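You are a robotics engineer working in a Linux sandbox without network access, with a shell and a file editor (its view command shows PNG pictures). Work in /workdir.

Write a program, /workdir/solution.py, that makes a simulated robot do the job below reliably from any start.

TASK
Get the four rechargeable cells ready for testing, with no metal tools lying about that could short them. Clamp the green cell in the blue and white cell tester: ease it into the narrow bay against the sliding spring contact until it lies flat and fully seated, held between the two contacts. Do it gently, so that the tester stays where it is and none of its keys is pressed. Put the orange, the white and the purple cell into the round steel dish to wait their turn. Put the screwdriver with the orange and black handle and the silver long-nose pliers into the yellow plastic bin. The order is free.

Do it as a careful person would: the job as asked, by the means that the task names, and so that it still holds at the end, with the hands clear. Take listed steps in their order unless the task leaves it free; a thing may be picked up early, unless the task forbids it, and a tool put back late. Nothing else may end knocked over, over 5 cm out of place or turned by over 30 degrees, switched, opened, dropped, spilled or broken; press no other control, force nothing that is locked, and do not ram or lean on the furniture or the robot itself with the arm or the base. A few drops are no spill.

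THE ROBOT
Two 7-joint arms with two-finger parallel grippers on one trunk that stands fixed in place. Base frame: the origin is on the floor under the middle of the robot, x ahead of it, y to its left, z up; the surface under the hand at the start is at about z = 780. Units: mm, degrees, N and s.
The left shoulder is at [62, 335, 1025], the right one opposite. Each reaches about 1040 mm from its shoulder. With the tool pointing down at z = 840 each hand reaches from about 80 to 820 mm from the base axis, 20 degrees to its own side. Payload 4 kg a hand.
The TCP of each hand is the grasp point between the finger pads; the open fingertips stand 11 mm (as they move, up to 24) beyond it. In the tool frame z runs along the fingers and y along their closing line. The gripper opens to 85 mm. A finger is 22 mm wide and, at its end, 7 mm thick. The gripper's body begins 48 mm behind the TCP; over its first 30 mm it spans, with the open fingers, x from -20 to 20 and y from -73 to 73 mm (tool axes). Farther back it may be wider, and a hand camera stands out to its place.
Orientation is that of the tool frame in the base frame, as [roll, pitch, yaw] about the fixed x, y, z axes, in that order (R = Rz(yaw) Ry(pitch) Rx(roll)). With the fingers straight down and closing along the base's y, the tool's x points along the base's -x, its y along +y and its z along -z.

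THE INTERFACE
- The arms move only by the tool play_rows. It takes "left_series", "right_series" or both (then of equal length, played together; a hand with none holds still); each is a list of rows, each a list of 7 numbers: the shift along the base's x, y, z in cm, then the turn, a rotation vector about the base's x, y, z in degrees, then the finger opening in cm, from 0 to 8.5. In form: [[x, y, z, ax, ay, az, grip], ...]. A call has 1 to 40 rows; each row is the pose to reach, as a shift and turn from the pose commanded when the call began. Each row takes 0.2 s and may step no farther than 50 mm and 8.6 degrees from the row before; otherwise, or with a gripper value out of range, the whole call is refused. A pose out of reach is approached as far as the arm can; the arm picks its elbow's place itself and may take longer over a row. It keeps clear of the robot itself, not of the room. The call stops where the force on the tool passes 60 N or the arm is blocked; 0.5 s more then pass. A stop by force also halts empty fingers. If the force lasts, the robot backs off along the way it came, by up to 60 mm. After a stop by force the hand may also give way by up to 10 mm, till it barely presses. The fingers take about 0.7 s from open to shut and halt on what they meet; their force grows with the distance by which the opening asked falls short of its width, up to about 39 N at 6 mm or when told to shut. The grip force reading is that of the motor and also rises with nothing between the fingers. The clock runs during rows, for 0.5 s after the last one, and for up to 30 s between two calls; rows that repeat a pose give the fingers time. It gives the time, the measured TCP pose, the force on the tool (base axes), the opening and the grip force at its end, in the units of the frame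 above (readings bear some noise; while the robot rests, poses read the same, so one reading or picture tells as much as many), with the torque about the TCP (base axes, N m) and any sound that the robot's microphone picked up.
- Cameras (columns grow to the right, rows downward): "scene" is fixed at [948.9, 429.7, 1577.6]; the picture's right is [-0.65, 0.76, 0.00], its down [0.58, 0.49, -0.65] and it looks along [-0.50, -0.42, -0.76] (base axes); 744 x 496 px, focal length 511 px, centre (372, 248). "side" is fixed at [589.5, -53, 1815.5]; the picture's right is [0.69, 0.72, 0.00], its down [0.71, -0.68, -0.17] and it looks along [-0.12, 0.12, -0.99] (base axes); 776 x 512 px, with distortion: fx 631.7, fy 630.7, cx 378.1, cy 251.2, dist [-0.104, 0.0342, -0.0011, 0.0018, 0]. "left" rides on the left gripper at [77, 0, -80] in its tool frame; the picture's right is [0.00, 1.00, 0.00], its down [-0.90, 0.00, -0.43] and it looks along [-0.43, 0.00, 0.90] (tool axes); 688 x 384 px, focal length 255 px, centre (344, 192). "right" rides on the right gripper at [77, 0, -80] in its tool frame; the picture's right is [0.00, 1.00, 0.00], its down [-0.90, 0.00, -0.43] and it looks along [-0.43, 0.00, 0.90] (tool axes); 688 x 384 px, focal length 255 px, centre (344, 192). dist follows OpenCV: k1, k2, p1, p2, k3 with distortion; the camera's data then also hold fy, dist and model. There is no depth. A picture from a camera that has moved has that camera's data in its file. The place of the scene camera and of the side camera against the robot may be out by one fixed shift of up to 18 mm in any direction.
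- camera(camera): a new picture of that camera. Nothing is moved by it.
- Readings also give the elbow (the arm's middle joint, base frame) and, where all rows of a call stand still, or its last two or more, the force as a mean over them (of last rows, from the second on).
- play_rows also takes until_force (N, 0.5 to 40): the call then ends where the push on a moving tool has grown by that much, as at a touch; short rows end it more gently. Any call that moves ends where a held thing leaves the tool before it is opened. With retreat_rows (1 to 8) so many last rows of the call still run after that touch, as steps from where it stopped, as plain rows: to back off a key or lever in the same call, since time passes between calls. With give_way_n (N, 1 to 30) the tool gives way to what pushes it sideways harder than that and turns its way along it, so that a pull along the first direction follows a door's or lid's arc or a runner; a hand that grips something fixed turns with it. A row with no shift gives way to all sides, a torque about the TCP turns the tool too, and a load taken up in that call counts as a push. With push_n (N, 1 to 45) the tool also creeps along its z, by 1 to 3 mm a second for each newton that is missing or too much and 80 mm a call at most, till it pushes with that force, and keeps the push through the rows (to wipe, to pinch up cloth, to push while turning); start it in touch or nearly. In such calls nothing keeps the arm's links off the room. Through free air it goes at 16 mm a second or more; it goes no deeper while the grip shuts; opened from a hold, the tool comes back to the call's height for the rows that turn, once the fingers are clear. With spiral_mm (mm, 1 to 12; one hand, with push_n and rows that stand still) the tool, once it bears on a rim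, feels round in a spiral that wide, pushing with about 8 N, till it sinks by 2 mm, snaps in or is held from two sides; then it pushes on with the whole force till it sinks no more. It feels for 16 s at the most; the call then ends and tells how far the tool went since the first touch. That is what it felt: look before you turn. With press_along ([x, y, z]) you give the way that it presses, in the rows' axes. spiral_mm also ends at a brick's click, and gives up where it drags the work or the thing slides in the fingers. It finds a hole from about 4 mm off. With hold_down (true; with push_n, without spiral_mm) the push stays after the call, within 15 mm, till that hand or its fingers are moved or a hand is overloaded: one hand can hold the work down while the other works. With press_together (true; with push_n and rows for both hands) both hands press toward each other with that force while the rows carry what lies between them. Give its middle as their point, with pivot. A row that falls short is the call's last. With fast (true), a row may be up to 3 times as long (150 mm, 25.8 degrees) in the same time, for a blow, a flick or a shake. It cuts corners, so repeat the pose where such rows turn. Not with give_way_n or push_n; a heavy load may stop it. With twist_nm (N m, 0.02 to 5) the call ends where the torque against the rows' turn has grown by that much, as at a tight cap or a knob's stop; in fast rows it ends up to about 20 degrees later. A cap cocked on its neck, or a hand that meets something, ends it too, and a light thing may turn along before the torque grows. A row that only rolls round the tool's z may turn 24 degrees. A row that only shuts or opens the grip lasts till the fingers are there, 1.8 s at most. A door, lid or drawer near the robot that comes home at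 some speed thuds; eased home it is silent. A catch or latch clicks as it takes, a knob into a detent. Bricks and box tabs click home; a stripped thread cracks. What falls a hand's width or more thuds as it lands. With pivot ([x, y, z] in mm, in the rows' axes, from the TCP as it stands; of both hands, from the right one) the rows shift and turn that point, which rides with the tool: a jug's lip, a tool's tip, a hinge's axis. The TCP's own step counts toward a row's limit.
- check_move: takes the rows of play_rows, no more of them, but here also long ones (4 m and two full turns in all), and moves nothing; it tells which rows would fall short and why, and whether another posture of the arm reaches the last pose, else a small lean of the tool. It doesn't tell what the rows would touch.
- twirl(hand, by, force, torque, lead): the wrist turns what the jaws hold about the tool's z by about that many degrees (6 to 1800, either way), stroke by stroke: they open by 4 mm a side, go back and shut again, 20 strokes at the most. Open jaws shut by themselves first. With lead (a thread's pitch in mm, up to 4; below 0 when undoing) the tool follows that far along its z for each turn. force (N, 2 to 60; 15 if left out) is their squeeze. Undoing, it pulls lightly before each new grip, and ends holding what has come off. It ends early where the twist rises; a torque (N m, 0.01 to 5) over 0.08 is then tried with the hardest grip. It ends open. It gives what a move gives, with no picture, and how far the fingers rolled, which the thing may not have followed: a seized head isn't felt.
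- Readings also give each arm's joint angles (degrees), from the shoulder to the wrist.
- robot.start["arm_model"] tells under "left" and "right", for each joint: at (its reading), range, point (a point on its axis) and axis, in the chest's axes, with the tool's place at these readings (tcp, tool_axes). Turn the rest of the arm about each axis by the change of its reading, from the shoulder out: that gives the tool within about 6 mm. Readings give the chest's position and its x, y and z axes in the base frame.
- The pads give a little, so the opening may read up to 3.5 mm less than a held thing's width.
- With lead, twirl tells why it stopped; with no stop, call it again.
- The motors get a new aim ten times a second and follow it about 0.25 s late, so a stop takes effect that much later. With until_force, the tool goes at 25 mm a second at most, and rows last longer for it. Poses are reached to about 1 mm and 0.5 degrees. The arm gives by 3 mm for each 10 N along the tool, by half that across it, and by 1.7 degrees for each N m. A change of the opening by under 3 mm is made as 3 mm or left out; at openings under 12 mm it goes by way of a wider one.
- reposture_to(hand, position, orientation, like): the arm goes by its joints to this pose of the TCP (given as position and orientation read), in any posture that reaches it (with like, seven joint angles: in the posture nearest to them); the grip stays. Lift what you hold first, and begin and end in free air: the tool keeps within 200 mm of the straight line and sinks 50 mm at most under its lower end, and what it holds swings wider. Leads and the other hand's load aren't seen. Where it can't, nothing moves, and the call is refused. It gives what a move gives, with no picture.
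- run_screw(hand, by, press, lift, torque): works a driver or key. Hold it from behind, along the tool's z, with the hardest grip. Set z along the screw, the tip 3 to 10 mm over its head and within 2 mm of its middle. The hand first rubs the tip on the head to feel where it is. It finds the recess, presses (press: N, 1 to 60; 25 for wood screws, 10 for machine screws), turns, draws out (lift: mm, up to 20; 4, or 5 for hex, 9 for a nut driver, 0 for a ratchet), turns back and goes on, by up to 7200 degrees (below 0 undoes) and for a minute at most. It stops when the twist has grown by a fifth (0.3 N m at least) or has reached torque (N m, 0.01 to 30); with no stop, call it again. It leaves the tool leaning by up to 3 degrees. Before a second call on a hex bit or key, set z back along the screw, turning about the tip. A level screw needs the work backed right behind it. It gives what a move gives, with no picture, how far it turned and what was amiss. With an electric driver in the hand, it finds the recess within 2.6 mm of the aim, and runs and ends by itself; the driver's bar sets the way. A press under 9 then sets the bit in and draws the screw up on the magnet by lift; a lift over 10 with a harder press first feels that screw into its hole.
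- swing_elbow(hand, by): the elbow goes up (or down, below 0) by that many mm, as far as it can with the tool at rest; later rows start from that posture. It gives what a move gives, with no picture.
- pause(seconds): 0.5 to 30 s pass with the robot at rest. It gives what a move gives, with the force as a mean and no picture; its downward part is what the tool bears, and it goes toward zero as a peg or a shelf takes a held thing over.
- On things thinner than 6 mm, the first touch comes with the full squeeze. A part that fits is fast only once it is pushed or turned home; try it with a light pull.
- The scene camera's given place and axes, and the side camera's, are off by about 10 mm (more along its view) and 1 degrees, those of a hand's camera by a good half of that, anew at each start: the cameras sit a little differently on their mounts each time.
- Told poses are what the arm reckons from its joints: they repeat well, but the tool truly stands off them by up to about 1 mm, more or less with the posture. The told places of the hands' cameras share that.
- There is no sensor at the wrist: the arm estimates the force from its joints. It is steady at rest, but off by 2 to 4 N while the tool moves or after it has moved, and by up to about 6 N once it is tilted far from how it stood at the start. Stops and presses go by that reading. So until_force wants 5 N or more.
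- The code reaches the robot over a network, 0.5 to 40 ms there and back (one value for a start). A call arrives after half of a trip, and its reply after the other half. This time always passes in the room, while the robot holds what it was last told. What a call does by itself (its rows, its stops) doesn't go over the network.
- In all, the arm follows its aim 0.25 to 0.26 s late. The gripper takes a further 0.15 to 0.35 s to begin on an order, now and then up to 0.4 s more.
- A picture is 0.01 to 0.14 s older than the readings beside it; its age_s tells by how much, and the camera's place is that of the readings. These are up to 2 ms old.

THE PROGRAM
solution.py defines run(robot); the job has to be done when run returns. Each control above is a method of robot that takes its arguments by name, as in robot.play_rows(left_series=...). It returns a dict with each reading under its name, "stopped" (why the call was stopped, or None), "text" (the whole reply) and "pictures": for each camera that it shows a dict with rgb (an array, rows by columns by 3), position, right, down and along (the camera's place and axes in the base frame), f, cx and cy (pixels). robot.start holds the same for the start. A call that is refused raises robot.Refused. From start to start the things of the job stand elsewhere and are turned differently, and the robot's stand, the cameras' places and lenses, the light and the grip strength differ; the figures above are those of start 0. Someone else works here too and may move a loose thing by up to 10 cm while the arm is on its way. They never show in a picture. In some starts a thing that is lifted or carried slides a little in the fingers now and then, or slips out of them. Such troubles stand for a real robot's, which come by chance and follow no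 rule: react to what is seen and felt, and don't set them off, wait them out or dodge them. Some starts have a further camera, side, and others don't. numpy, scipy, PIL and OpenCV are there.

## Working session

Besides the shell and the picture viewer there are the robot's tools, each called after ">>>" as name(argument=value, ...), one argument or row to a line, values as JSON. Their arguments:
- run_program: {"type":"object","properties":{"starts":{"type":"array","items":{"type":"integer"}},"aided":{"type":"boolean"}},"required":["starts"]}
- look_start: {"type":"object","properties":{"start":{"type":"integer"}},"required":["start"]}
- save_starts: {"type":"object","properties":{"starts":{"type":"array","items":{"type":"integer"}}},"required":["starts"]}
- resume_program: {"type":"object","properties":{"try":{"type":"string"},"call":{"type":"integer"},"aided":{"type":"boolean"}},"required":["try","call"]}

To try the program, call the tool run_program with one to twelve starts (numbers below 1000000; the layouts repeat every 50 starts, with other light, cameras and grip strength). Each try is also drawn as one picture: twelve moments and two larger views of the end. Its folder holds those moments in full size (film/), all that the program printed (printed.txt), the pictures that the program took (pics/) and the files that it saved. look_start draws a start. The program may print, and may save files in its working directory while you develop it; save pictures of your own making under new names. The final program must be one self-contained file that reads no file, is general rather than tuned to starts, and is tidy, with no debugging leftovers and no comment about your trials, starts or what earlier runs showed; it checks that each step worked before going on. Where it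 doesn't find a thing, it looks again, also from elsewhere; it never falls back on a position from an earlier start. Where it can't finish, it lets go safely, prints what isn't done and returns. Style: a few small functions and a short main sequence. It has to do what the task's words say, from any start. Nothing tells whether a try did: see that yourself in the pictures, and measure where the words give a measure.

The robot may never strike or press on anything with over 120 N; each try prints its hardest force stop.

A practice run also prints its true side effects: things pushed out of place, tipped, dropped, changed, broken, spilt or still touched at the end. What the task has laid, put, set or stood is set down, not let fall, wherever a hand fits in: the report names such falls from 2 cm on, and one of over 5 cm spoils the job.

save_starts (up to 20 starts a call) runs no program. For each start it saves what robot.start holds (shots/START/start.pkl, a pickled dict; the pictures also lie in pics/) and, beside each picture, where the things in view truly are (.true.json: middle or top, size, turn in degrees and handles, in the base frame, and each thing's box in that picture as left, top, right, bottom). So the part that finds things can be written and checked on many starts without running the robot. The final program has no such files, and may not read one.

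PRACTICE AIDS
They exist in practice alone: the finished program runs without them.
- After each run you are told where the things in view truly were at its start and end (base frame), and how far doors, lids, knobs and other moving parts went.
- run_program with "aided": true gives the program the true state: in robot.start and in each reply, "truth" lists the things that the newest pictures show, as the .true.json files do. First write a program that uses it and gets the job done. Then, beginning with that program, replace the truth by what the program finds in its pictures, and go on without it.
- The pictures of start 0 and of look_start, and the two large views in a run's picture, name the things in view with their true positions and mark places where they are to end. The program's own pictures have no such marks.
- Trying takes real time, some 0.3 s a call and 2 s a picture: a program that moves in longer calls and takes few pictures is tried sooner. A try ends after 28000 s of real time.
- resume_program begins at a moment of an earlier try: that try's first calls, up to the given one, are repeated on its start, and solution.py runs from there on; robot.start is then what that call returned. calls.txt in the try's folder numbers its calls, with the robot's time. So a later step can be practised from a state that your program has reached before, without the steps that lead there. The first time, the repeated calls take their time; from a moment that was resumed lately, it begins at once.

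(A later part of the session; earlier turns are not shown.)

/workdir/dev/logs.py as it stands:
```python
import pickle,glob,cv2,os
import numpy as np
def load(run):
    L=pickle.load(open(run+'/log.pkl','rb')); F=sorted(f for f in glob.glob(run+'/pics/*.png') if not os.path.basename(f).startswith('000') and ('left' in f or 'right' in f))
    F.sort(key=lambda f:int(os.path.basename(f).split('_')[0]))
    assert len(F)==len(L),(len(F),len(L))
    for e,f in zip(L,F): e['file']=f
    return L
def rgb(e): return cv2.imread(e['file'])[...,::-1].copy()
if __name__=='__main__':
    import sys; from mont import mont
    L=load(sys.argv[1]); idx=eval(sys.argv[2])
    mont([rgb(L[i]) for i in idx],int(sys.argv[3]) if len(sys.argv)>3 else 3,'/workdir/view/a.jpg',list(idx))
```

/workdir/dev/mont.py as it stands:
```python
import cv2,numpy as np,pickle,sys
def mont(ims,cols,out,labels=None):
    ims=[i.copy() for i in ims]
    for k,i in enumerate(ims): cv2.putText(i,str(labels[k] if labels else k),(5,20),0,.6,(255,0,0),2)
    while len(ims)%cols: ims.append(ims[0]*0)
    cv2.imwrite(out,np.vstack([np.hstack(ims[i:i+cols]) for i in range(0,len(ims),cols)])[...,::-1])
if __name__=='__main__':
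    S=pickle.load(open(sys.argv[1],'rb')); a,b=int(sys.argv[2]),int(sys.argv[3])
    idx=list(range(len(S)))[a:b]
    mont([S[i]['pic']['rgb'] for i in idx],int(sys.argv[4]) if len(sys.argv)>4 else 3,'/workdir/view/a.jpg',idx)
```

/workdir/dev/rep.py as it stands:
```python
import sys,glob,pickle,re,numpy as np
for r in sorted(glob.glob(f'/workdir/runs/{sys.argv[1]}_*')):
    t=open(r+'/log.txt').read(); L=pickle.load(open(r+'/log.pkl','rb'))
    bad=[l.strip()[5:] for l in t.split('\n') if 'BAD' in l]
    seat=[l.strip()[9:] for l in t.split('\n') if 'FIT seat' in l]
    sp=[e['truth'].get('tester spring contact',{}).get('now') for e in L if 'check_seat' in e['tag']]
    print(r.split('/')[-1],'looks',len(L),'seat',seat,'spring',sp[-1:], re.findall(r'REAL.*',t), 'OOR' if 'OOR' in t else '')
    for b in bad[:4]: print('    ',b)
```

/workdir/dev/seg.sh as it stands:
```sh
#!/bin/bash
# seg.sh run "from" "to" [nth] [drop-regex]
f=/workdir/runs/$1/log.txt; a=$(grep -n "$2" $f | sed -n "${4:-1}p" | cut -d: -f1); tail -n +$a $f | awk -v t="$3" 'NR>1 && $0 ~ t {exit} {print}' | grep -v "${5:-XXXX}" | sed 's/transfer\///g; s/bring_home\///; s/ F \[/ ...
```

>>> run_program(
  starts=[81,50,56,57,58,59,60,61],
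  aided=true,
)

```text
start 81: the program ran to its end; ended at 564 s after 233 calls; force stops 0; side effects: none; picture: runs/026_start81/film.png
truly, at the start (base frame, mm): green rechargeable cell middle [323.0, -61.0, 787.0], turned 47.0 degrees; cell tester bay top [464.0, -207.0, 798.0], turned -78.0 degrees; orange rechargeable cell middle [359.0, -147.0, 787.0], turned -115.0 degrees; steel parts dish middle [620.0, 110.0, 801.0], turned -90.0 degrees; white rechargeable cell middle [577.0, -135.0, 787.0], turned 95.0 degrees; purple rechargeable cell middle [420.0, -110.0, 787.0], turned -90.0 degrees; cross screwdriver middle [580.0, -40.0, 795.0], turned -10.0 degrees; hardware bin middle [385.0, 115.0, 842.0], turned -90.0 degrees; long-nose pliers middle [770.0, 17.0, 783.0], turned 168.0 degrees; inlet wire middle [364.0, -343.0, 817.0]; earth wire middle [375.0, -333.0, 806.0]; brown live wire middle [362.0, -346.0, 806.0]; mains fan rotor middle [323.0, -303.0, 800.0], turned to -0.0 degrees (shut 0.0, open 360.0); tester off button middle [458.0, -229.0, 800.0], slid to -0.0 (shut 0.0, open 2.0); tester zero button middle [470.0, -226.0, 800.0], slid to -0.0 (shut 0.0, open 2.0); tester hold button middle [482.0, -225.0, 800.0], slid to -0.0 (shut 0.0, open 2.0)
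truly, at the end (base frame, mm): green rechargeable cell middle [465.0, -207.0, 805.0], turned 102.0 degrees; cell tester bay top [464.0, -207.0, 798.0], turned -78.0 degrees; orange rechargeable cell middle [592.0, 129.0, 801.0], turned 135.0 degrees; steel parts dish middle [620.0, 110.0, 801.0], turned -90.0 degrees; white rechargeable cell middle [652.0, 126.0, 801.0], turned -125.0 degrees; purple rechargeable cell middle [622.0, 79.0, 801.0], turned -25.0 degrees; cross screwdriver middle [386.0, 129.0, 799.0], turned 20.0 degrees; hardware bin middle [385.0, 115.0, 842.0], turned -90.0 degrees; long-nose pliers middle [358.0, 90.0, 787.0], turned 88.0 degrees; black link wire middle [320.0, -556.0, 846.0]; red link wire middle [328.0, -560.0, 849.0]; red link wire middle [331.0, -549.0, 846.0]; black link wire middle [334.0, -561.0, 839.0]; yellow control board middle [273.0, -550.0, 815.0], turned -90.0 degrees; sensor wire middle [397.0, -482.0, 835.0]; fan wire middle [366.0, -580.0, 839.0]
truly, parts that move: mains fan rotor turns from 0 (shut) to 360 (open) degrees: -0 at the start, -0 to -0 on the way, -0 at the end; tester off button slides from 0 (shut) to 2 (open) mm: -0 at the start, -0 to -0 on the way, -0 at the end; tester zero button slides from 0 (shut) to 2 (open) mm: -0 at the start, -0 to -0 on the way, -0 at the end; tester hold button slides from 0 (shut) to 2 (open) mm: -0 at the start, -0 to -0 on the way, -0 at the end; pliers handle turns from 0 (shut) to 28 (open) degrees: -0 at the start, -0 to 0.5 on the way, 0.4 at the end; tester test button slides from 0 (shut) to 2 (open) mm: -0 at the start, -0 to -0 on the way, -0 at the end; tester on button slides from 0 (shut) to 2 (open) mm: -0 at the start, -0 to -0 on the way, -0 at the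 end; tester spring contact slides from 0 (shut) to 4 (open) mm: -0 at the start, -0 to 0.5 on the way, 0.5 at the end
pliers: the fingers met something
pliers: the pliers moved

start 50: the program ran to its end; ended at 529 s after 218 calls; force stops 0; side effects: none; picture: runs/026_start50/film.png
truly, at the start (base frame, mm): green rechargeable cell middle [380.0, 10.0, 787.0], turned -90.0 degrees; cell tester bay top [514.0, -157.0, 798.0], turned -78.0 degrees; orange rechargeable cell middle [356.0, -67.0, 787.0], turned 0.0 degrees; steel parts dish middle [647.0, 172.0, 801.0], turned 175.0 degrees; white rechargeable cell middle [671.0, -81.0, 787.0], turned 107.0 degrees; purple rechargeable cell middle [462.0, -57.0, 787.0], turned -99.0 degrees; cross screwdriver middle [555.0, 51.0, 795.0], turned -3.0 degrees; hardware bin middle [435.0, 165.0, 842.0], turned -90.0 degrees; long-nose pliers middle [820.0, 162.0, 783.0], turned -26.0 degrees; inlet wire middle [414.0, -293.0, 817.0]; tester off button middle [508.0, -179.0, 800.0], slid to -0.0 (shut 0.0, open 2.0); earth wire middle [425.0, -283.0, 806.0]; mains fan rotor middle [373.0, -253.0, 800.0], turned to -0.0 degrees (shut 0.0, open 360.0); tester zero button middle [520.0, -176.0, 800.0], slid to -0.0 (shut 0.0, open 2.0); brown live wire middle [412.0, -296.0, 806.0]; shielding bag with spare parts middle [456.0, -180.0, 786.0], turned -90.0 degrees
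truly, at the end (base frame, mm): green rechargeable cell middle [514.0, -158.0, 805.0], turned -78.0 degrees; cell tester bay top [514.0, -159.0, 798.0], turned -78.0 degrees; orange rechargeable cell middle [617.0, 193.0, 801.0], turned 128.0 degrees; steel parts dish middle [647.0, 172.0, 801.0], turned 175.0 degrees; white rechargeable cell middle [655.0, 145.0, 801.0], turned -153.0 degrees; purple rechargeable cell middle [657.0, 197.0, 801.0], turned -172.0 degrees; cross screwdriver middle [430.0, 139.0, 799.0], turned -23.0 degrees; hardware bin middle [435.0, 165.0, 842.0], turned -90.0 degrees; long-nose pliers middle [413.0, 214.0, 787.0], turned 70.0 degrees; black link wire middle [370.0, -506.0, 846.0]; red link wire middle [378.0, -510.0, 849.0]; red link wire middle [381.0, -499.0, 846.0]; yellow control board middle [323.0, -500.0, 815.0], turned -90.0 degrees; black link wire middle [384.0, -511.0, 839.0]; fan wire middle [416.0, -530.0, 839.0]; black aluminium charger case middle [331.0, -485.0, 802.0], turned -90.0 degrees
truly, parts that move: tester off button slides from 0 (shut) to 2 (open) mm: -0 at the start, -0 to -0 on the way, -0 at the end; mains fan rotor turns from 0 (shut) to 360 (open) degrees: -0 at the start, -0 to -0 on the way, -0 at the end; tester zero button slides from 0 (shut) to 2 (open) mm: -0 at the start, -0 to -0 on the way, -0 at the end; pliers handle turns from 0 (shut) to 28 (open) degrees: -0 at the start, -0 to 1.6 on the way, 1.1 at the end; tester on button slides from 0 (shut) to 2 (open) mm: -0 at the start, -0 to -0 on the way, -0 at the end; tester test button slides from 0 (shut) to 2 (open) mm: -0 at the start, -0 to -0 on the way, -0 at the end; tester hold button slides from 0 (shut) to 2 (open) mm: -0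 at the start, -0 to -0 on the way, -0 at the end; tester spring contact slides from 0 (shut) to 4 (open) mm: -0 at the start, -0 to 0.4 on the way, 0.4 at the end

start 56: the program ran to its end; ended at 530 s after 216 calls; force stops 0; side effects: none; picture: runs/026_start56/film.png
truly, at the start (base frame, mm): green rechargeable cell middle [297.0, 14.0, 787.0], turned 140.0 degrees; cell tester bay top [414.0, -107.0, 798.0], turned -78.0 degrees; orange rechargeable cell middle [322.0, -50.0, 787.0], turned 179.0 degrees; steel parts dish middle [509.0, 209.0, 801.0], turned -166.0 degrees; white rechargeable cell middle [600.0, -50.0, 787.0], turned -90.0 degrees; purple rechargeable cell middle [370.0, -10.0, 787.0], turned -90.0 degrees; cross screwdriver middle [475.0, 39.0, 795.0], turned -3.0 degrees; hardware bin middle [310.0, 199.0, 842.0], turned -7.0 degrees; long-nose pliers middle [733.0, 89.0, 783.0], turned 170.0 degrees; tester spring contact middle [390.0, -112.0, 804.0], slid to -0.0 (shut 0.0, open 4.0); inlet wire middle [314.0, -243.0, 817.0]; tester off button middle [408.0, -129.0, 800.0], slid to -0.0 (shut 0.0, open 2.0); tester zero button middle [420.0, -126.0, 800.0], slid to -0.0 (shut 0.0, open 2.0); earth wire middle [325.0, -233.0, 806.0]; tester hold button middle [432.0, -125.0, 800.0], slid to -0.0 (shut 0.0, open 2.0); tester test button middle [445.0, -123.0, 800.0], slid to -0.0 (shut 0.0, open 2.0)
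truly, at the end (base frame, mm): green rechargeable cell middle [415.0, -107.0, 805.0], turned 103.0 degrees; cell tester bay top [415.0, -109.0, 798.0], turned -77.0 degrees; orange rechargeable cell middle [529.0, 193.0, 801.0], turned -95.0 degrees; steel parts dish middle [509.0, 209.0, 801.0], turned -166.0 degrees; white rechargeable cell middle [475.0, 213.0, 801.0], turned -134.0 degrees; purple rechargeable cell middle [548.0, 216.0, 801.0], turned -134.0 degrees; cross screwdriver middle [323.0, 201.0, 803.0], turned 63.0 degrees; hardware bin middle [310.0, 199.0, 842.0], turned -7.0 degrees; long-nose pliers middle [302.0, 183.0, 787.0], turned 131.0 degrees; red link wire middle [278.0, -460.0, 849.0]; black link wire middle [270.0, -456.0, 846.0]; red link wire middle [281.0, -449.0, 846.0]; black link wire middle [284.0, -461.0, 839.0]; fan wire middle [316.0, -480.0, 839.0]; red meter wire middle [325.0, -486.0, 835.0]; black meter wire middle [328.0, -487.0, 834.0]
truly, parts that move: tester spring contact slides from 0 (shut) to 4 (open) mm: -0 at the start, -0 to 0.5 on the way, 0.4 at the end; tester off button slides from 0 (shut) to 2 (open) mm: -0 at the start, -0 to -0 on the way, -0 at the end; tester zero button slides from 0 (shut) to 2 (open) mm: -0 at the start, -0 to -0 on the way, -0 at the end; tester hold button slides from 0 (shut) to 2 (open) mm: -0 at the start, -0 to -0 on the way, -0 at the end; tester test button slides from 0 (shut) to 2 (open) mm: -0 at the start, -0 to -0 on the way, -0 at the end; alcohol spray trigger turns from 0 (shut) to 20 (open) degrees: -0 at the start, -0 to -0 on the way, -0 at the end; pliers handle turns from 0 (shut) to 28 (open) degrees: -0 at the start, -0 to -0 on the way, 0 at the end; mains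 fan rotor turns from 0 (shut) to 360 (open) degrees: -0 at the start, -0 to -0 on the way, -0 at the end

start 57: the program ran to its end; ended at 674 s after 266 calls; force stops 0; side effects: none; picture: runs/026_start57/film.png
truly, at the start (base frame, mm): green rechargeable cell middle [340.0, 20.0, 787.0], turned 156.0 degrees; cell tester bay top [464.0, -107.0, 798.0], turned -78.0 degrees; orange rechargeable cell middle [344.0, -49.0, 787.0], turned -10.0 degrees; steel parts dish middle [613.0, 231.0, 801.0], turned 96.0 degrees; white rechargeable cell middle [653.0, -36.0, 787.0], turned 34.0 degrees; purple rechargeable cell middle [420.0, -10.0, 787.0], turned -90.0 degrees; cross screwdriver middle [614.0, 28.0, 795.0], turned -177.0 degrees; hardware bin middle [374.0, 202.0, 842.0], turned 105.0 degrees; long-nose pliers middle [831.0, 228.0, 783.0], turned -74.0 degrees; inlet wire middle [364.0, -243.0, 817.0]; tester spring contact middle [440.0, -112.0, 804.0], slid to -0.0 (shut 0.0, open 4.0); earth wire middle [375.0, -233.0, 806.0]; tester off button middle [458.0, -129.0, 800.0], slid to -0.0 (shut 0.0, open 2.0); tester zero button middle [470.0, -126.0, 800.0], slid to -0.0 (shut 0.0, open 2.0); brown live wire middle [362.0, -246.0, 806.0]; tester hold button middle [482.0, -125.0, 800.0], slid to -0.0 (shut 0.0, open 2.0)
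truly, at the end (base frame, mm): green rechargeable cell middle [464.0, -107.0, 805.0], turned 102.0 degrees; cell tester bay top [464.0, -107.0, 798.0], turned -78.0 degrees; orange rechargeable cell middle [607.0, 262.0, 801.0], turned 144.0 degrees; steel parts dish middle [617.0, 227.0, 801.0], turned 86.0 degrees; white rechargeable cell middle [641.0, 204.0, 801.0], turned -16.0 degrees; purple rechargeable cell middle [588.0, 202.0, 801.0], turned -176.0 degrees; cross screwdriver middle [380.0, 181.0, 803.0], turned -145.0 degrees; hardware bin middle [376.0, 202.0, 842.0], turned 106.0 degrees; long-nose pliers middle [401.0, 227.0, 788.0], turned 107.0 degrees; red link wire middle [328.0, -460.0, 849.0]; black link wire middle [320.0, -456.0, 846.0]; red link wire middle [331.0, -449.0, 846.0]; black link wire middle [334.0, -461.0, 839.0]; yellow control board middle [273.0, -450.0, 815.0], turned -90.0 degrees; fan wire middle [366.0, -480.0, 839.0]; red meter wire middle [375.0, -486.0, 835.0]
truly, parts that move: tester spring contact slides from 0 (shut) to 4 (open) mm: -0 at the start, -0 to 0.5 on the way, 0.5 at the end; tester off button slides from 0 (shut) to 2 (open) mm: -0 at the start, -0 to -0 on the way, -0 at the end; tester zero button slides from 0 (shut) to 2 (open) mm: -0 at the start, -0 to -0 on the way, -0 at the end; tester hold button slides from 0 (shut) to 2 (open) mm: -0 at the start, -0 to -0 on the way, -0 at the end; alcohol spray trigger turns from 0 (shut) to 20 (open) degrees: -0 at the start, -0 to -0 on the way, -0 at the end; mains fan rotor turns from 0 (shut) to 360 (open) degrees: -0 at the start, -0 to -0 on the way, -0 at the end; tester on button slides from 0 (shut) to 2 (open) mm: -0 at the start, -0 to -0 on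 the way, -0 at the end; tester test button slides from 0 (shut) to 2 (open) mm: -0 at the start, -0 to -0 on the way, -0 at the end
pliers: the arm did not get there
pliers: it has slipped from the fingers
pliers: lost sight of the pliers
pliers: the pliers moved
pliers: the arm did not get there
pliers: it has slipped from the fingers
pliers: lost sight of the pliers
white cell: it has slid in the fingers

start 58: the program ran to its end; ended at 618 s after 252 calls; force stops 0; side effects: none; picture: runs/026_start58/film.png
truly, at the start (base frame, mm): green rechargeable cell middle [320.0, -29.0, 787.0], turned -156.0 degrees; cell tester bay top [464.0, -157.0, 798.0], turned -78.0 degrees; orange rechargeable cell middle [310.0, -80.0, 787.0], turned -90.0 degrees; steel parts dish middle [612.0, 168.0, 801.0], turned 10.0 degrees; white rechargeable cell middle [661.0, -93.0, 787.0], turned 129.0 degrees; purple rechargeable cell middle [436.0, -53.0, 787.0], turned -96.0 degrees; cross screwdriver middle [580.0, 10.0, 795.0], turned -10.0 degrees; hardware bin middle [385.0, 165.0, 842.0], turned -90.0 degrees; long-nose pliers middle [768.0, 114.0, 783.0], turned 160.0 degrees; inlet wire middle [364.0, -293.0, 817.0]; mains fan rotor middle [323.0, -253.0, 800.0], turned to -0.0 degrees (shut 0.0, open 360.0); earth wire middle [375.0, -283.0, 806.0]; tester off button middle [458.0, -179.0, 800.0], slid to -0.0 (shut 0.0, open 2.0); brown live wire middle [362.0, -296.0, 806.0]; shielding bag with spare parts middle [406.0, -180.0, 786.0], turned -90.0 degrees; black mains panel middle [317.0, -257.0, 799.0], turned -90.0 degrees
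truly, at the end (base frame, mm): green rechargeable cell middle [465.0, -156.0, 805.0], turned -78.0 degrees; cell tester bay top [465.0, -157.0, 798.0], turned -78.0 degrees; orange rechargeable cell middle [612.0, 209.0, 801.0], turned -71.0 degrees; steel parts dish middle [612.0, 168.0, 801.0], turned 10.0 degrees; white rechargeable cell middle [593.0, 136.0, 801.0], turned -171.0 degrees; purple rechargeable cell middle [626.0, 141.0, 801.0], turned 169.0 degrees; cross screwdriver middle [390.0, 193.0, 799.0], turned 9.0 degrees; hardware bin middle [385.0, 165.0, 842.0], turned -90.0 degrees; long-nose pliers middle [359.0, 148.0, 787.0], turned 87.0 degrees; red link wire middle [328.0, -510.0, 849.0]; black link wire middle [320.0, -506.0, 846.0]; red link wire middle [331.0, -499.0, 846.0]; black link wire middle [334.0, -511.0, 839.0]; yellow control board middle [273.0, -500.0, 815.0], turned -90.0 degrees; fan wire middle [366.0, -530.0, 839.0]; sensor wire middle [397.0, -432.0, 835.0]
truly, parts that move: mains fan rotor turns from 0 (shut) to 360 (open) degrees: -0 at the start, -0 to -0 on the way, -0 at the end; tester off button slides from 0 (shut) to 2 (open) mm: -0 at the start, -0 to -0 on the way, -0 at the end; pliers handle turns from 0 (shut) to 28 (open) degrees: -0 at the start, -0 to 0.8 on the way, 0.4 at the end; tester hold button slides from 0 (shut) to 2 (open) mm: -0 at the start, -0 to -0 on the way, -0 at the end; tester zero button slides from 0 (shut) to 2 (open) mm: -0 at the start, -0 to -0 on the way, -0 at the end; tester on button slides from 0 (shut) to 2 (open) mm: -0 at the start, -0 to -0 on the way, -0 at the end; tester test button slides from 0 (shut) to 2 (open) mm: -0 at the start, -0 to -0 on the way, -0 at the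 end; tester spring contact slides from 0 (shut) to 4 (open) mm: -0 at the start, -0 to 0.5 on the way, 0.5 at the end
pliers: it has slipped from the fingers
pliers: the pliers moved
screwdriver: it has slipped from the fingers
screwdriver: the screwdriver moved

start 59: the program ran to its end; ended at 566 s after 230 calls; force stops 0; side effects: none; picture: runs/026_start59/film.png
truly, at the start (base frame, mm): green rechargeable cell middle [280.0, -70.0, 787.0], turned 146.0 degrees; cell tester bay top [414.0, -207.0, 798.0], turned -78.0 degrees; orange rechargeable cell middle [244.0, -126.0, 787.0], turned 75.0 degrees; steel parts dish middle [554.0, 137.0, 801.0], turned 6.0 degrees; white rechargeable cell middle [578.0, -134.0, 787.0], turned -146.0 degrees; purple rechargeable cell middle [370.0, -101.0, 787.0], turned 91.0 degrees; cross screwdriver middle [497.0, -30.0, 795.0], turned -180.0 degrees; hardware bin middle [335.0, 115.0, 842.0], turned -90.0 degrees; long-nose pliers middle [776.0, 156.0, 783.0], turned 80.0 degrees; tester off button middle [408.0, -229.0, 800.0], slid to -0.0 (shut 0.0, open 2.0); tester zero button middle [420.0, -226.0, 800.0], slid to -0.0 (shut 0.0, open 2.0); tester hold button middle [432.0, -225.0, 800.0], slid to -0.0 (shut 0.0, open 2.0); tester test button middle [445.0, -223.0, 800.0], slid to -0.0 (shut 0.0, open 2.0); tester on button middle [459.0, -221.0, 800.0], slid to -0.0 (shut 0.0, open 2.0); shielding bag with spare parts middle [356.0, -230.0, 786.0], turned -90.0 degrees; blue and white cell tester middle [455.0, -210.0, 795.0], turned -90.0 degrees
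truly, at the end (base frame, mm): green rechargeable cell middle [413.0, -207.0, 805.0], turned 102.0 degrees; cell tester bay top [413.0, -207.0, 798.0], turned -78.0 degrees; orange rechargeable cell middle [526.0, 142.0, 801.0], turned 57.0 degrees; steel parts dish middle [554.0, 137.0, 801.0], turned 6.0 degrees; white rechargeable cell middle [586.0, 128.0, 801.0], turned -83.0 degrees; purple rechargeable cell middle [557.0, 169.0, 801.0], turned -143.0 degrees; cross screwdriver middle [326.0, 93.0, 803.0], turned -31.0 degrees; hardware bin middle [335.0, 115.0, 842.0], turned -90.0 degrees; long-nose pliers middle [352.0, 122.0, 787.0], turned 69.0 degrees; red link wire middle [278.0, -560.0, 849.0]; red link wire middle [281.0, -549.0, 846.0]; black link wire middle [270.0, -556.0, 846.0]; sensor wire middle [347.0, -482.0, 835.0]; black link wire middle [284.0, -561.0, 839.0]; fan wire middle [316.0, -580.0, 839.0]; red meter wire middle [325.0, -586.0, 835.0]
truly, parts that move: tester off button slides from 0 (shut) to 2 (open) mm: -0 at the start, -0 to -0 on the way, -0 at the end; tester zero button slides from 0 (shut) to 2 (open) mm: -0 at the start, -0 to -0 on the way, -0 at the end; tester hold button slides from 0 (shut) to 2 (open) mm: -0 at the start, -0 to -0 on the way, -0 at the end; tester test button slides from 0 (shut) to 2 (open) mm: -0 at the start, -0 to -0 on the way, -0 at the end; tester on button slides from 0 (shut) to 2 (open) mm: -0 at the start, -0 to -0 on the way, -0 at the end; pliers handle turns from 0 (shut) to 28 (open) degrees: -0 at the start, -0 to -0 on the way, 0 at the end; alcohol spray trigger turns from 0 (shut) to 20 (open) degrees: -0 at the start, -0 to -0 on the way, -0 at the end; tester spring contact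 slides from 0 (shut) to 4 (open) mm: -0 at the start, -0 to 0.5 on the way, 0.5 at the end

start 60: the program ran to its end; ended at 761 s after 302 calls; force stops 0; side effects: none; picture: runs/026_start60/film.png
truly, at the start (base frame, mm): green rechargeable cell middle [317.0, -34.0, 787.0], turned 155.0 degrees; cell tester bay top [464.0, -157.0, 798.0], turned -78.0 degrees; orange rechargeable cell middle [340.0, -96.0, 787.0], turned -138.0 degrees; steel parts dish middle [620.0, 160.0, 801.0], turned -90.0 degrees; white rechargeable cell middle [646.0, -113.0, 787.0], turned 76.0 degrees; purple rechargeable cell middle [446.0, -59.0, 787.0], turned -19.0 degrees; cross screwdriver middle [580.0, 10.0, 795.0], turned -10.0 degrees; hardware bin middle [383.0, 175.0, 842.0], turned 87.0 degrees; long-nose pliers middle [770.0, 31.0, 783.0], turned 180.0 degrees; tester off button middle [458.0, -179.0, 800.0], slid to -0.0 (shut 0.0, open 2.0); tester zero button middle [470.0, -176.0, 800.0], slid to -0.0 (shut 0.0, open 2.0); tester hold button middle [482.0, -175.0, 800.0], slid to -0.0 (shut 0.0, open 2.0); tester test button middle [495.0, -173.0, 800.0], slid to -0.0 (shut 0.0, open 2.0); tester on button middle [509.0, -171.0, 800.0], slid to -0.0 (shut 0.0, open 2.0); blue and white cell tester middle [505.0, -160.0, 795.0], turned -90.0 degrees; shielding bag with spare parts middle [406.0, -180.0, 786.0], turned -90.0 degrees
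truly, at the end (base frame, mm): green rechargeable cell middle [464.0, -156.0, 805.0], turned 102.0 degrees; cell tester bay top [463.0, -157.0, 798.0], turned -78.0 degrees; orange rechargeable cell middle [590.0, 166.0, 801.0], turned -99.0 degrees; steel parts dish middle [620.0, 160.0, 801.0], turned -90.0 degrees; white rechargeable cell middle [609.0, 128.0, 801.0], turned 123.0 degrees; purple rechargeable cell middle [630.0, 191.0, 801.0], turned 142.0 degrees; cross screwdriver middle [382.0, 187.0, 803.0], turned 157.0 degrees; hardware bin middle [383.0, 175.0, 842.0], turned 87.0 degrees; long-nose pliers middle [406.0, 168.0, 787.0], turned -131.0 degrees; red link wire middle [328.0, -510.0, 849.0]; black link wire middle [320.0, -506.0, 846.0]; red link wire middle [331.0, -499.0, 846.0]; black link wire middle [334.0, -511.0, 839.0]; yellow control board middle [273.0, -500.0, 815.0], turned -90.0 degrees; fan wire middle [366.0, -530.0, 839.0]; sensor wire middle [397.0, -432.0, 835.0]
truly, parts that move: tester off button slides from 0 (shut) to 2 (open) mm: -0 at the start, -0 to -0 on the way, -0 at the end; tester zero button slides from 0 (shut) to 2 (open) mm: -0 at the start, -0 to -0 on the way, -0 at the end; tester hold button slides from 0 (shut) to 2 (open) mm: -0 at the start, -0 to -0 on the way, -0 at the end; tester test button slides from 0 (shut) to 2 (open) mm: -0 at the start, -0 to -0 on the way, -0 at the end; tester on button slides from 0 (shut) to 2 (open) mm: -0 at the start, -0 to -0 on the way, -0 at the end; pliers handle turns from 0 (shut) to 28 (open) degrees: -0 at the start, -0 to 1.3 on the way, 1.1 at the end; mains fan rotor turns from 0 (shut) to 360 (open) degrees: -0 at the start, -0 to -0 on the way, -0 at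 the end; tester spring contact slides from 0 (shut) to 4 (open) mm: -0 at the start, -0 to 0.5 on the way, 0.5 at the end
pliers: the white cell moved
white cell: it does not look right from near by
Not done: the pliers could not be seen to lie in the bin.

start 61: the program ran to its end; ended at 538 s after 218 calls; force stops 0; side effects: none; picture: runs/026_start61/film.png
truly, at the start (base frame, mm): green rechargeable cell middle [263.0, -72.0, 787.0], turned 7.0 degrees; cell tester bay top [414.0, -207.0, 798.0], turned -78.0 degrees; orange rechargeable cell middle [242.0, -138.0, 787.0], turned 51.0 degrees; steel parts dish middle [570.0, 110.0, 801.0], turned -90.0 degrees; white rechargeable cell middle [600.0, -150.0, 787.0], turned -90.0 degrees; purple rechargeable cell middle [425.0, -108.0, 787.0], turned 117.0 degrees; cross screwdriver middle [492.0, -6.0, 795.0], turned 2.0 degrees; hardware bin middle [335.0, 115.0, 842.0], turned -90.0 degrees; long-nose pliers middle [765.0, 166.0, 783.0], turned -78.0 degrees; tester spring contact middle [390.0, -212.0, 804.0], slid to -0.0 (shut 0.0, open 4.0); tester off button middle [408.0, -229.0, 800.0], slid to -0.0 (shut 0.0, open 2.0); tester zero button middle [420.0, -226.0, 800.0], slid to -0.0 (shut 0.0, open 2.0); tester hold button middle [432.0, -225.0, 800.0], slid to -0.0 (shut 0.0, open 2.0); tester test button middle [445.0, -223.0, 800.0], slid to -0.0 (shut 0.0, open 2.0); tester on button middle [459.0, -221.0, 800.0], slid to -0.0 (shut 0.0, open 2.0); blue and white cell tester middle [455.0, -210.0, 795.0], turned -90.0 degrees
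truly, at the end (base frame, mm): green rechargeable cell middle [414.0, -207.0, 805.0], turned -78.0 degrees; cell tester bay top [413.0, -207.0, 798.0], turned -78.0 degrees; orange rechargeable cell middle [568.0, 142.0, 801.0], turned 23.0 degrees; steel parts dish middle [570.0, 110.0, 801.0], turned -90.0 degrees; white rechargeable cell middle [609.0, 109.0, 801.0], turned 43.0 degrees; purple rechargeable cell middle [534.0, 115.0, 801.0], turned 43.0 degrees; cross screwdriver middle [334.0, 99.0, 806.0], turned -20.0 degrees; hardware bin middle [335.0, 115.0, 842.0], turned -90.0 degrees; long-nose pliers middle [320.0, 94.0, 787.0], turned -80.0 degrees; red link wire middle [278.0, -560.0, 849.0]; red link wire middle [281.0, -549.0, 846.0]; black link wire middle [270.0, -556.0, 846.0]; sensor wire middle [347.0, -482.0, 835.0]; black link wire middle [284.0, -561.0, 839.0]; fan wire middle [316.0, -580.0, 839.0]; red meter wire middle [325.0, -586.0, 835.0]
truly, parts that move: tester spring contact slides from 0 (shut) to 4 (open) mm: -0 at the start, -0 to 0.4 on the way, 0.4 at the end; tester off button slides from 0 (shut) to 2 (open) mm: -0 at the start, -0 to -0 on the way, -0 at the end; tester zero button slides from 0 (shut) to 2 (open) mm: -0 at the start, -0 to -0 on the way, -0 at the end; tester hold button slides from 0 (shut) to 2 (open) mm: -0 at the start, -0 to -0 on the way, -0 at the end; tester test button slides from 0 (shut) to 2 (open) mm: -0 at the start, -0 to -0 on the way, -0 at the end; tester on button slides from 0 (shut) to 2 (open) mm: -0 at the start, -0 to -0 on the way, -0 at the end; pliers handle turns from 0 (shut) to 28 (open) degrees: -0 at the start, -0 to -0 on the way, 0 at the end; alcohol spray trigger turns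 from 0 (shut) to 20 (open) degrees: -0 at the start, -0 to -0 on the way, -0 at the end
```

```bash
cd /workdir; python3 dev/rep.py 026 | grep -v "tester 0.9"; dev/seg.sh 026_start57 "JOB pliers" "JOB screw" 1 "SPOT \(ora\|pur\|whi\|scr\|gre\)\|right\|overlook\|survey" | head -120
```

```text
026_start50 looks 57 seat ['[-0.6   0.03 -1.02 -0.83  1.33] 0.85'] spring [0.4] ['REAL 534.2 CPU 67.2'] 
     dish 0.56 [646.5 163.5 780. ] -3.4 err [8.6 0.3 0. ] 0.0 BAD JUMP 8
026_start56 looks 57 seat ['[ 1.24  0.82  0.14 -0.08 -0.23] 0.90'] spring [0.4] ['REAL 570.4 CPU 78.4'] 
     bin 0.88 [306.1 204.  780. ] 82.7 err [4.5 4.4 0. ] -0.3 BAD
     bin 0.93 [309.9 205.1 780. ] 82.7 err [6.  0.8 0. ] -0.3 BAD
026_start57 looks 70 seat ['[ 1.01 -0.29 -1.01 -0.45  1.38] 0.86'] spring [0.5] ['REAL 688.2 CPU 105.0'] 
     bin 0.92 [378.9 207.9 780. ] -165.3 err [-6.3 -4.5  0. ] -0.3 BAD
     pliers 0.80 [566.9 131.7 780. ] 60.9 err [ -5.5  14.3 -21.5] 5.5 BAD
     pliers 0.72 [583.3 138.1 780. ] 57.4 err [  9.1   4.5 -21.5] 2.0 BAD JUMP 18
026_start58 looks 63 seat ['[-1.52 -0.18 -1.2  -0.22 -0.4 ] 0.83'] spring [0.5] ['REAL 605.6 CPU 82.0'] 
026_start59 looks 61 seat ['[ 1.33 -0.37 -0.92 -0.46  0.09] 0.77'] spring [0.5] ['REAL 583.3 CPU 73.1'] 
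     bin 0.91 [342.8 112.9 780. ] -0.4 err [ 7.8 -2.1  0. ] -0.4 BAD
026_start60 looks 85 seat ['[-0.46  0.1  -0.8  -0.79  0.73] 0.75'] spring [0.5] ['REAL 767.3 CPU 108.1'] 
     bin 0.91 [388.  171.6 780. ] 177.3 err [-5.2  3.1  0. ] 0.3 BAD
     white cell 0.82 [762.1 -53.8 780. ] 8.0 err [-98.3 -85.5   0. ] 22.0 BAD JUMP 131
     white cell 0.51 [759.8 -54.9 780. ] 8.4 err [-96.4 -83.9   0. ] 22.4 BAD
     white cell 0.52 [763.1 -54.7 780. ] 8.0 err [-99.6 -84.9   0. ] 22.0 BAD
026_start61 looks 57 seat ['[-0.6  -0.54 -0.76 -0.42  0.59] 0.90'] spring [0.4] ['REAL 580.6 CPU 71.6'] 
026_start81 looks 60 seat ['[ 1.  -0.1 -0.9 -1.4  2.3] 0.84'] spring [0.5] ['REAL 574.8 CPU 76.7'] 
JOB pliers
 GRASP left 4.3 [-58.7 23.3 24.3] [ 0. 5. 158.] 7
 PLACE left 12.0 [-54.9 36.7 3.5] 170.0
 144.9 left pick_up/travel/swing [753.2 251.6 989.3] gap 85.3 [-0.4 0.4 -1.6] j7 -10.0 
 147.1 left pick_up/set_grip [752.7 252.1 989.7] gap 23.5 [-2.3 0.7 -0.8] j7 -9.9 
LOOK 16 pick_up/confirm/look
 SPOT pliers 0.94 [853. 254.3 780. ] 28.6 err [-0. -1.1 0.5] 0.2 
 153.3 left pick_up/lower [790.4 246.6 853.8] gap 23.5 [-1. -1.2 -1.3] j7 -9.8 
LOOK 17 pick_up/confirm/look
 SPOT pliers 0.91 [852.8 254.4 780. ] 28.2 err [-0.2 -0.9 0.5] -0.2 
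 154.2 left pick_up [790.1 247. 844.7] gap 23.5 [-0.5 -0.7 -0.5] j7 -8.9 
 156.4 left pick_up/lower [790.1 247.1 804.1] gap 23.5 [-0.9 0.2 -0.7] j7 -8.3 
 158.3 left pick_up/set_grip [790.1 247.1 804.3] gap 6.5 [-1.7 -0.2 -0.8] j7 -8.3 
 159.7 left pick_up/lift [789.4 247.6 849.1] gap 6.5 [-1.1 -0.2 -1.6] j7 -9.1 
 161.3 left pick_up/lift [764.4 134.9 873.5] gap 6.5 [-0.2 -0.3 -2.1] j7 -18.9 
 162.5 left lift/rise [757.6 137.3 904. ] gap 6.5 [-0.1 0.3 -3.6] j7 -18.8 
 163.6 left lift/rise [730.8 145. 988.6] gap 6.5 [-0.2 -0.2 -1.5] j7 -18.7 
LOOK 18 pick_up/lift/look
 FIT gauge [ 3.7 -0.8 -4.9] 0.78
 PLACE left 12.3 [-15.7 30.6 3.5] 170.0
 167.0 left approach/travel/swing [ 573.7 171.8 1026.7] gap 0.0 [-1.6 -0.8 0.4] j7 -21.4 stopped (left hand): the held thing left the tool; the commanded pose is now
PRINT pliers: the arm did not get there
 PLACE left 12.3 [-54.9 30.6 3.5] 170.0
 169.9 left approach/travel/swing [377.8 204.4 990.2] gap 0.0 [ 0.4 0.2 -0.7] j7 -10.2 
 171.2 left check_hold/set_grip [378.1 204.3 990.1] gap 0.0 [ 0.3 0.1 -0.8] j7 -10.2 
 173.0 left release/set_grip [378. 204.3 990.1] gap 14.9 [ 0.4 0.1 -0.7] j7 -10.2 
PRINT pliers: it has slipped from the fingers
 GRASP left 4.0 [-76. 28. 23.8] [ 0. 0. 172.] 7
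 PLACE left 11.3 [-62.7 -12.3 3.5] -150.0
 180.2 left pick_up/travel/swing [726. 249.8 990. ] gap 14.9 [-0.7 -0.2 -0.1] j7 -25.2 
 181.9 left pick_up/set_grip [725.9 249.7 989.9] gap 22.7 [-0.7 -0.3 -0.1] j7 -25.2 
LOOK 19 pick_up/confirm/look
 SPOT pliers 0.00 
PRINT pliers: lost sight of the pliers
 195.9 left travel/park/swing [ 249.9 449.5 1150.2] gap 22.7 [-0.5 -0.3 -0.8] j7 5.0 
 SPOT pliers 0.80 [566.9 131.7 780. ] 60.9 err [ -5.5 14.3 -21.5] 5.5 BAD 
 GRASP left 4.9 [-57. -22.6 23.8] [ 0. -0. 22.] 7
 PLACE left 11.9 [-54.9 -36.8 3.5] -170.0
 225.1 left pick_up/travel/swing [558.7 71. 990.3] gap 22.7 [-1.3 0. -1.2] j7 72.2 
 227.2 left pick_up/set_grip [558.7 71. 990.2] gap 22.7 [-1.4 0.1 -1.2] j7 72.2 
LOOK 24 pick_up/confirm/look
 SPOT bin 0.86 [374.7 202.3 780. ] -164.6 err [-0.7 -0.2 0. ] 0.4 
 SPOT dish 0.69 [615.4 226.7 780. ] 95.2 err [1.6 0.4 0. ] 0.0 JUMP 6 
 SPOT pliers 0.72 [583.3 138.1 780. ] 57.4 err [ 9.1 4.5 -21.5] 2.0 BAD JUMP 18 
PRINT pliers: the pliers moved
 GRASP left 6.3 [-6.3 0. 24.6] [ 0. -9. 0.] 17
 PLACE left 10.9 [7.8 6.1 3.5] 20.0
 234.1 left pick_up/travel/swing [579.8 132.2 989.8] gap 22.7 [-1.9 0. -0.9] j7 95.9 
 235.8 left pick_up/set_grip [579.8 132.2 989.7] gap 32.7 [-2. 0.1 -0.8] j7 96.0 
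LOOK 25 pick_up/confirm/look
 SPOT bin 0.78 [374.5 202.1 780. ] -164.7 err [-0.5 0. 0. ] 0.3 
 SPOT dish 0.74 [617.4 227.5 780. ] 94.9 err [-0.4 -0.5 0. ] 0.0 
 SPOT pliers 0.74 [587.4 132.2 780. ] 54.4 err [ 6.6 -2.3 -21.5] -1.0 BAD JUMP 7 
 242.4 left pick_up/lower [583.8 127.2 854.8] gap 32.7 [-1.9 -0.9 0. ] j7 94.7 
LOOK 26 pick_up/confirm/look
 SPOT dish 0.70 [617. 226.3 780. ] 94.6 err [-0.1 0.7 0. ] 0.0 
 SPOT pliers 0.61 [589.7 130.2 780. ] 49.9 err [ 6.3 -5.3 -21.5] -5.5 BAD open1
 244.4 left pick_up [586. 124.7 844.2] gap 32.7 [-1. 0. 0.] j7 98.1 
 246.6 left pick_up/lower [585.5 125.7 804.8] gap 32.7 [-0.9 -0.8 0. ] j7 97.9 
 248.5 left pick_up/set_grip [585.7 125.3 805.2] gap 15.9 [-2.6 -0.5 0.7] j7 97.9 
 249.8 left pick_up/lift [585.8 125.6 849.6] gap 15.9 [-0.5 -0.2 -2.1] j7 98.6 
 251.2 left pick_up/lift [586. 45.5 873.9] gap 15.9 [-0.8 0.3 -1.5] j7 93.0 
 252.3 left lift/rise [585.5 45.4 904.5] gap 15.9 [-1. 0.8 -3.1] j7 93.6 
 253.5 left lift/rise [586. 45.3 989.7] gap 15.9 [-1.1 -0.7 -2.3] j7 96.3 
LOOK 27 pick_up/lift/look
 FIT gauge [ 0.3 0.6 -2.1] 0.41
 PLACE left 10.7 [-54.9 -6.1 3.5] -160.0
 256.8 left approach/travel/swing [437.3 208.2 993.1] gap 0.0 [-2.1 1. -0.9] j7 112.8 stopped (left hand): the held thing left the tool; the commanded pose is now th
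PRINT pliers: the arm did not get there
 PLACE left 10.7 [54.9 -6.1 3.5] -20.0
 264.6 left approach/travel/swing [326.5 193.1 989.8] gap 0.0 [-1.5 -0.5 -0.2] j7 -23.1 
 266.0 left check_hold/set_grip [326.5 193.1 989.9] gap 0.0 [-1.6 -0.5 -0.2] j7 -23.1 
 267.7 left release/set_grip [326.5 193.1 989.9] gap 24.8 [-1.6 -0.5 -0.1] j7 -23.1 
PRINT pliers: it has slipped from the fingers
 GRASP left 6.7 [-5.6 0. 24.5] [ 0. 7. 180.] 17
 PLACE left 9.8 [-7.8 0. 3.5] 180.0
 274.8 left pick_up/travel/swing [586.1 125.7 989.2] gap 24.8 [-0.7 0.1 -1.1] j7 -73.1 
 276.3 left pick_up/set_grip [586.2 125.7 990.2] gap 32.7 [-1.1 0.6 -1.2] j7 -73.1 
LOOK 28 pick_up/confirm/look
 SPOT dish 0.82 [614.9 229. 780. ] 94.2 err [ 2.2 -1.8 0. ] 0.0 
 SPOT pliers 0.00 open1
PRINT pliers: lost sight of the pliers
 294.5 left travel/park/swing [ 250.2 449.7 1150.1] gap 32.7 [-1.4 0. -0.5] j7 5.1 
 SPOT pliers 0.85 [432.1 217. 783.5] 15.3 err [-54.1 10.2 -1. ] 165.9 BAD open3
```

```bash
cd /workdir; grep -n "LOOK\|SPOT pliers\|SPOT screw" runs/026_start60/log.txt | grep -A3 "recheck" | head -24| cut -c1-140; grep -B3 "JUMP 131" runs/026_start60/log.txt | cut -c1-100;  python3 - <<'E'
import sys; sys.path.insert(0,'dev')
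import logs,numpy as np,cv2
from mont import mont
L=logs.load('runs/026_start60'); idx=[i for i,e in enumerate(L) if 'recheck' in e['tag']][:2]+[16,17]
mont([logs.rgb(L[i]) for i in idx],2,'/workdir/view/a.jpg',idx)
E
```

```text
405:LOOK 61 run/recheck/overlook/look
407:LOOK 62 run/recheck/overlook/look
409:    SPOT screwdriver 0.81 [435.9 164.9 783.5] 157.5 err [-0.2 -0.7 -4.5] 0.5  
410:    SPOT pliers 0.00   
413:LOOK 63 run/recheck/overlook/look
417:LOOK 64 run/recheck/overlook/look
425:LOOK 65 survey/scan/overlook/look
427:LOOK 66 survey/scan/overlook/look
430:LOOK 67 survey/scan/overlook/look
--
473:LOOK 81 run/recheck/overlook/look
475:LOOK 82 run/recheck/overlook/look
477:    SPOT screwdriver 0.80 [436.1 164.9 783.5] 157.6 err [-0.4 -0.8 -4.5] 0.6  
480:LOOK 83 run/recheck/overlook/look
484:LOOK 84 run/recheck/overlook/look
    SPOT pliers 0.86 [789.9   3.7 780. ] -78.2 err [-0.9 -0.2  0.5] -0.6  
   158.0 left pick_up/lower/move/follow [749.9  59.3 854.7] gap 22.8 F [0.8 0.6 0.7] j7 38.1  
LOOK 17 bring_home/pick_up/confirm/look
    SPOT white cell 0.82 [762.1 -53.8 780. ] 8.0 err [-98.3 -85.5   0. ] 22.0 BAD JUMP 131 
```

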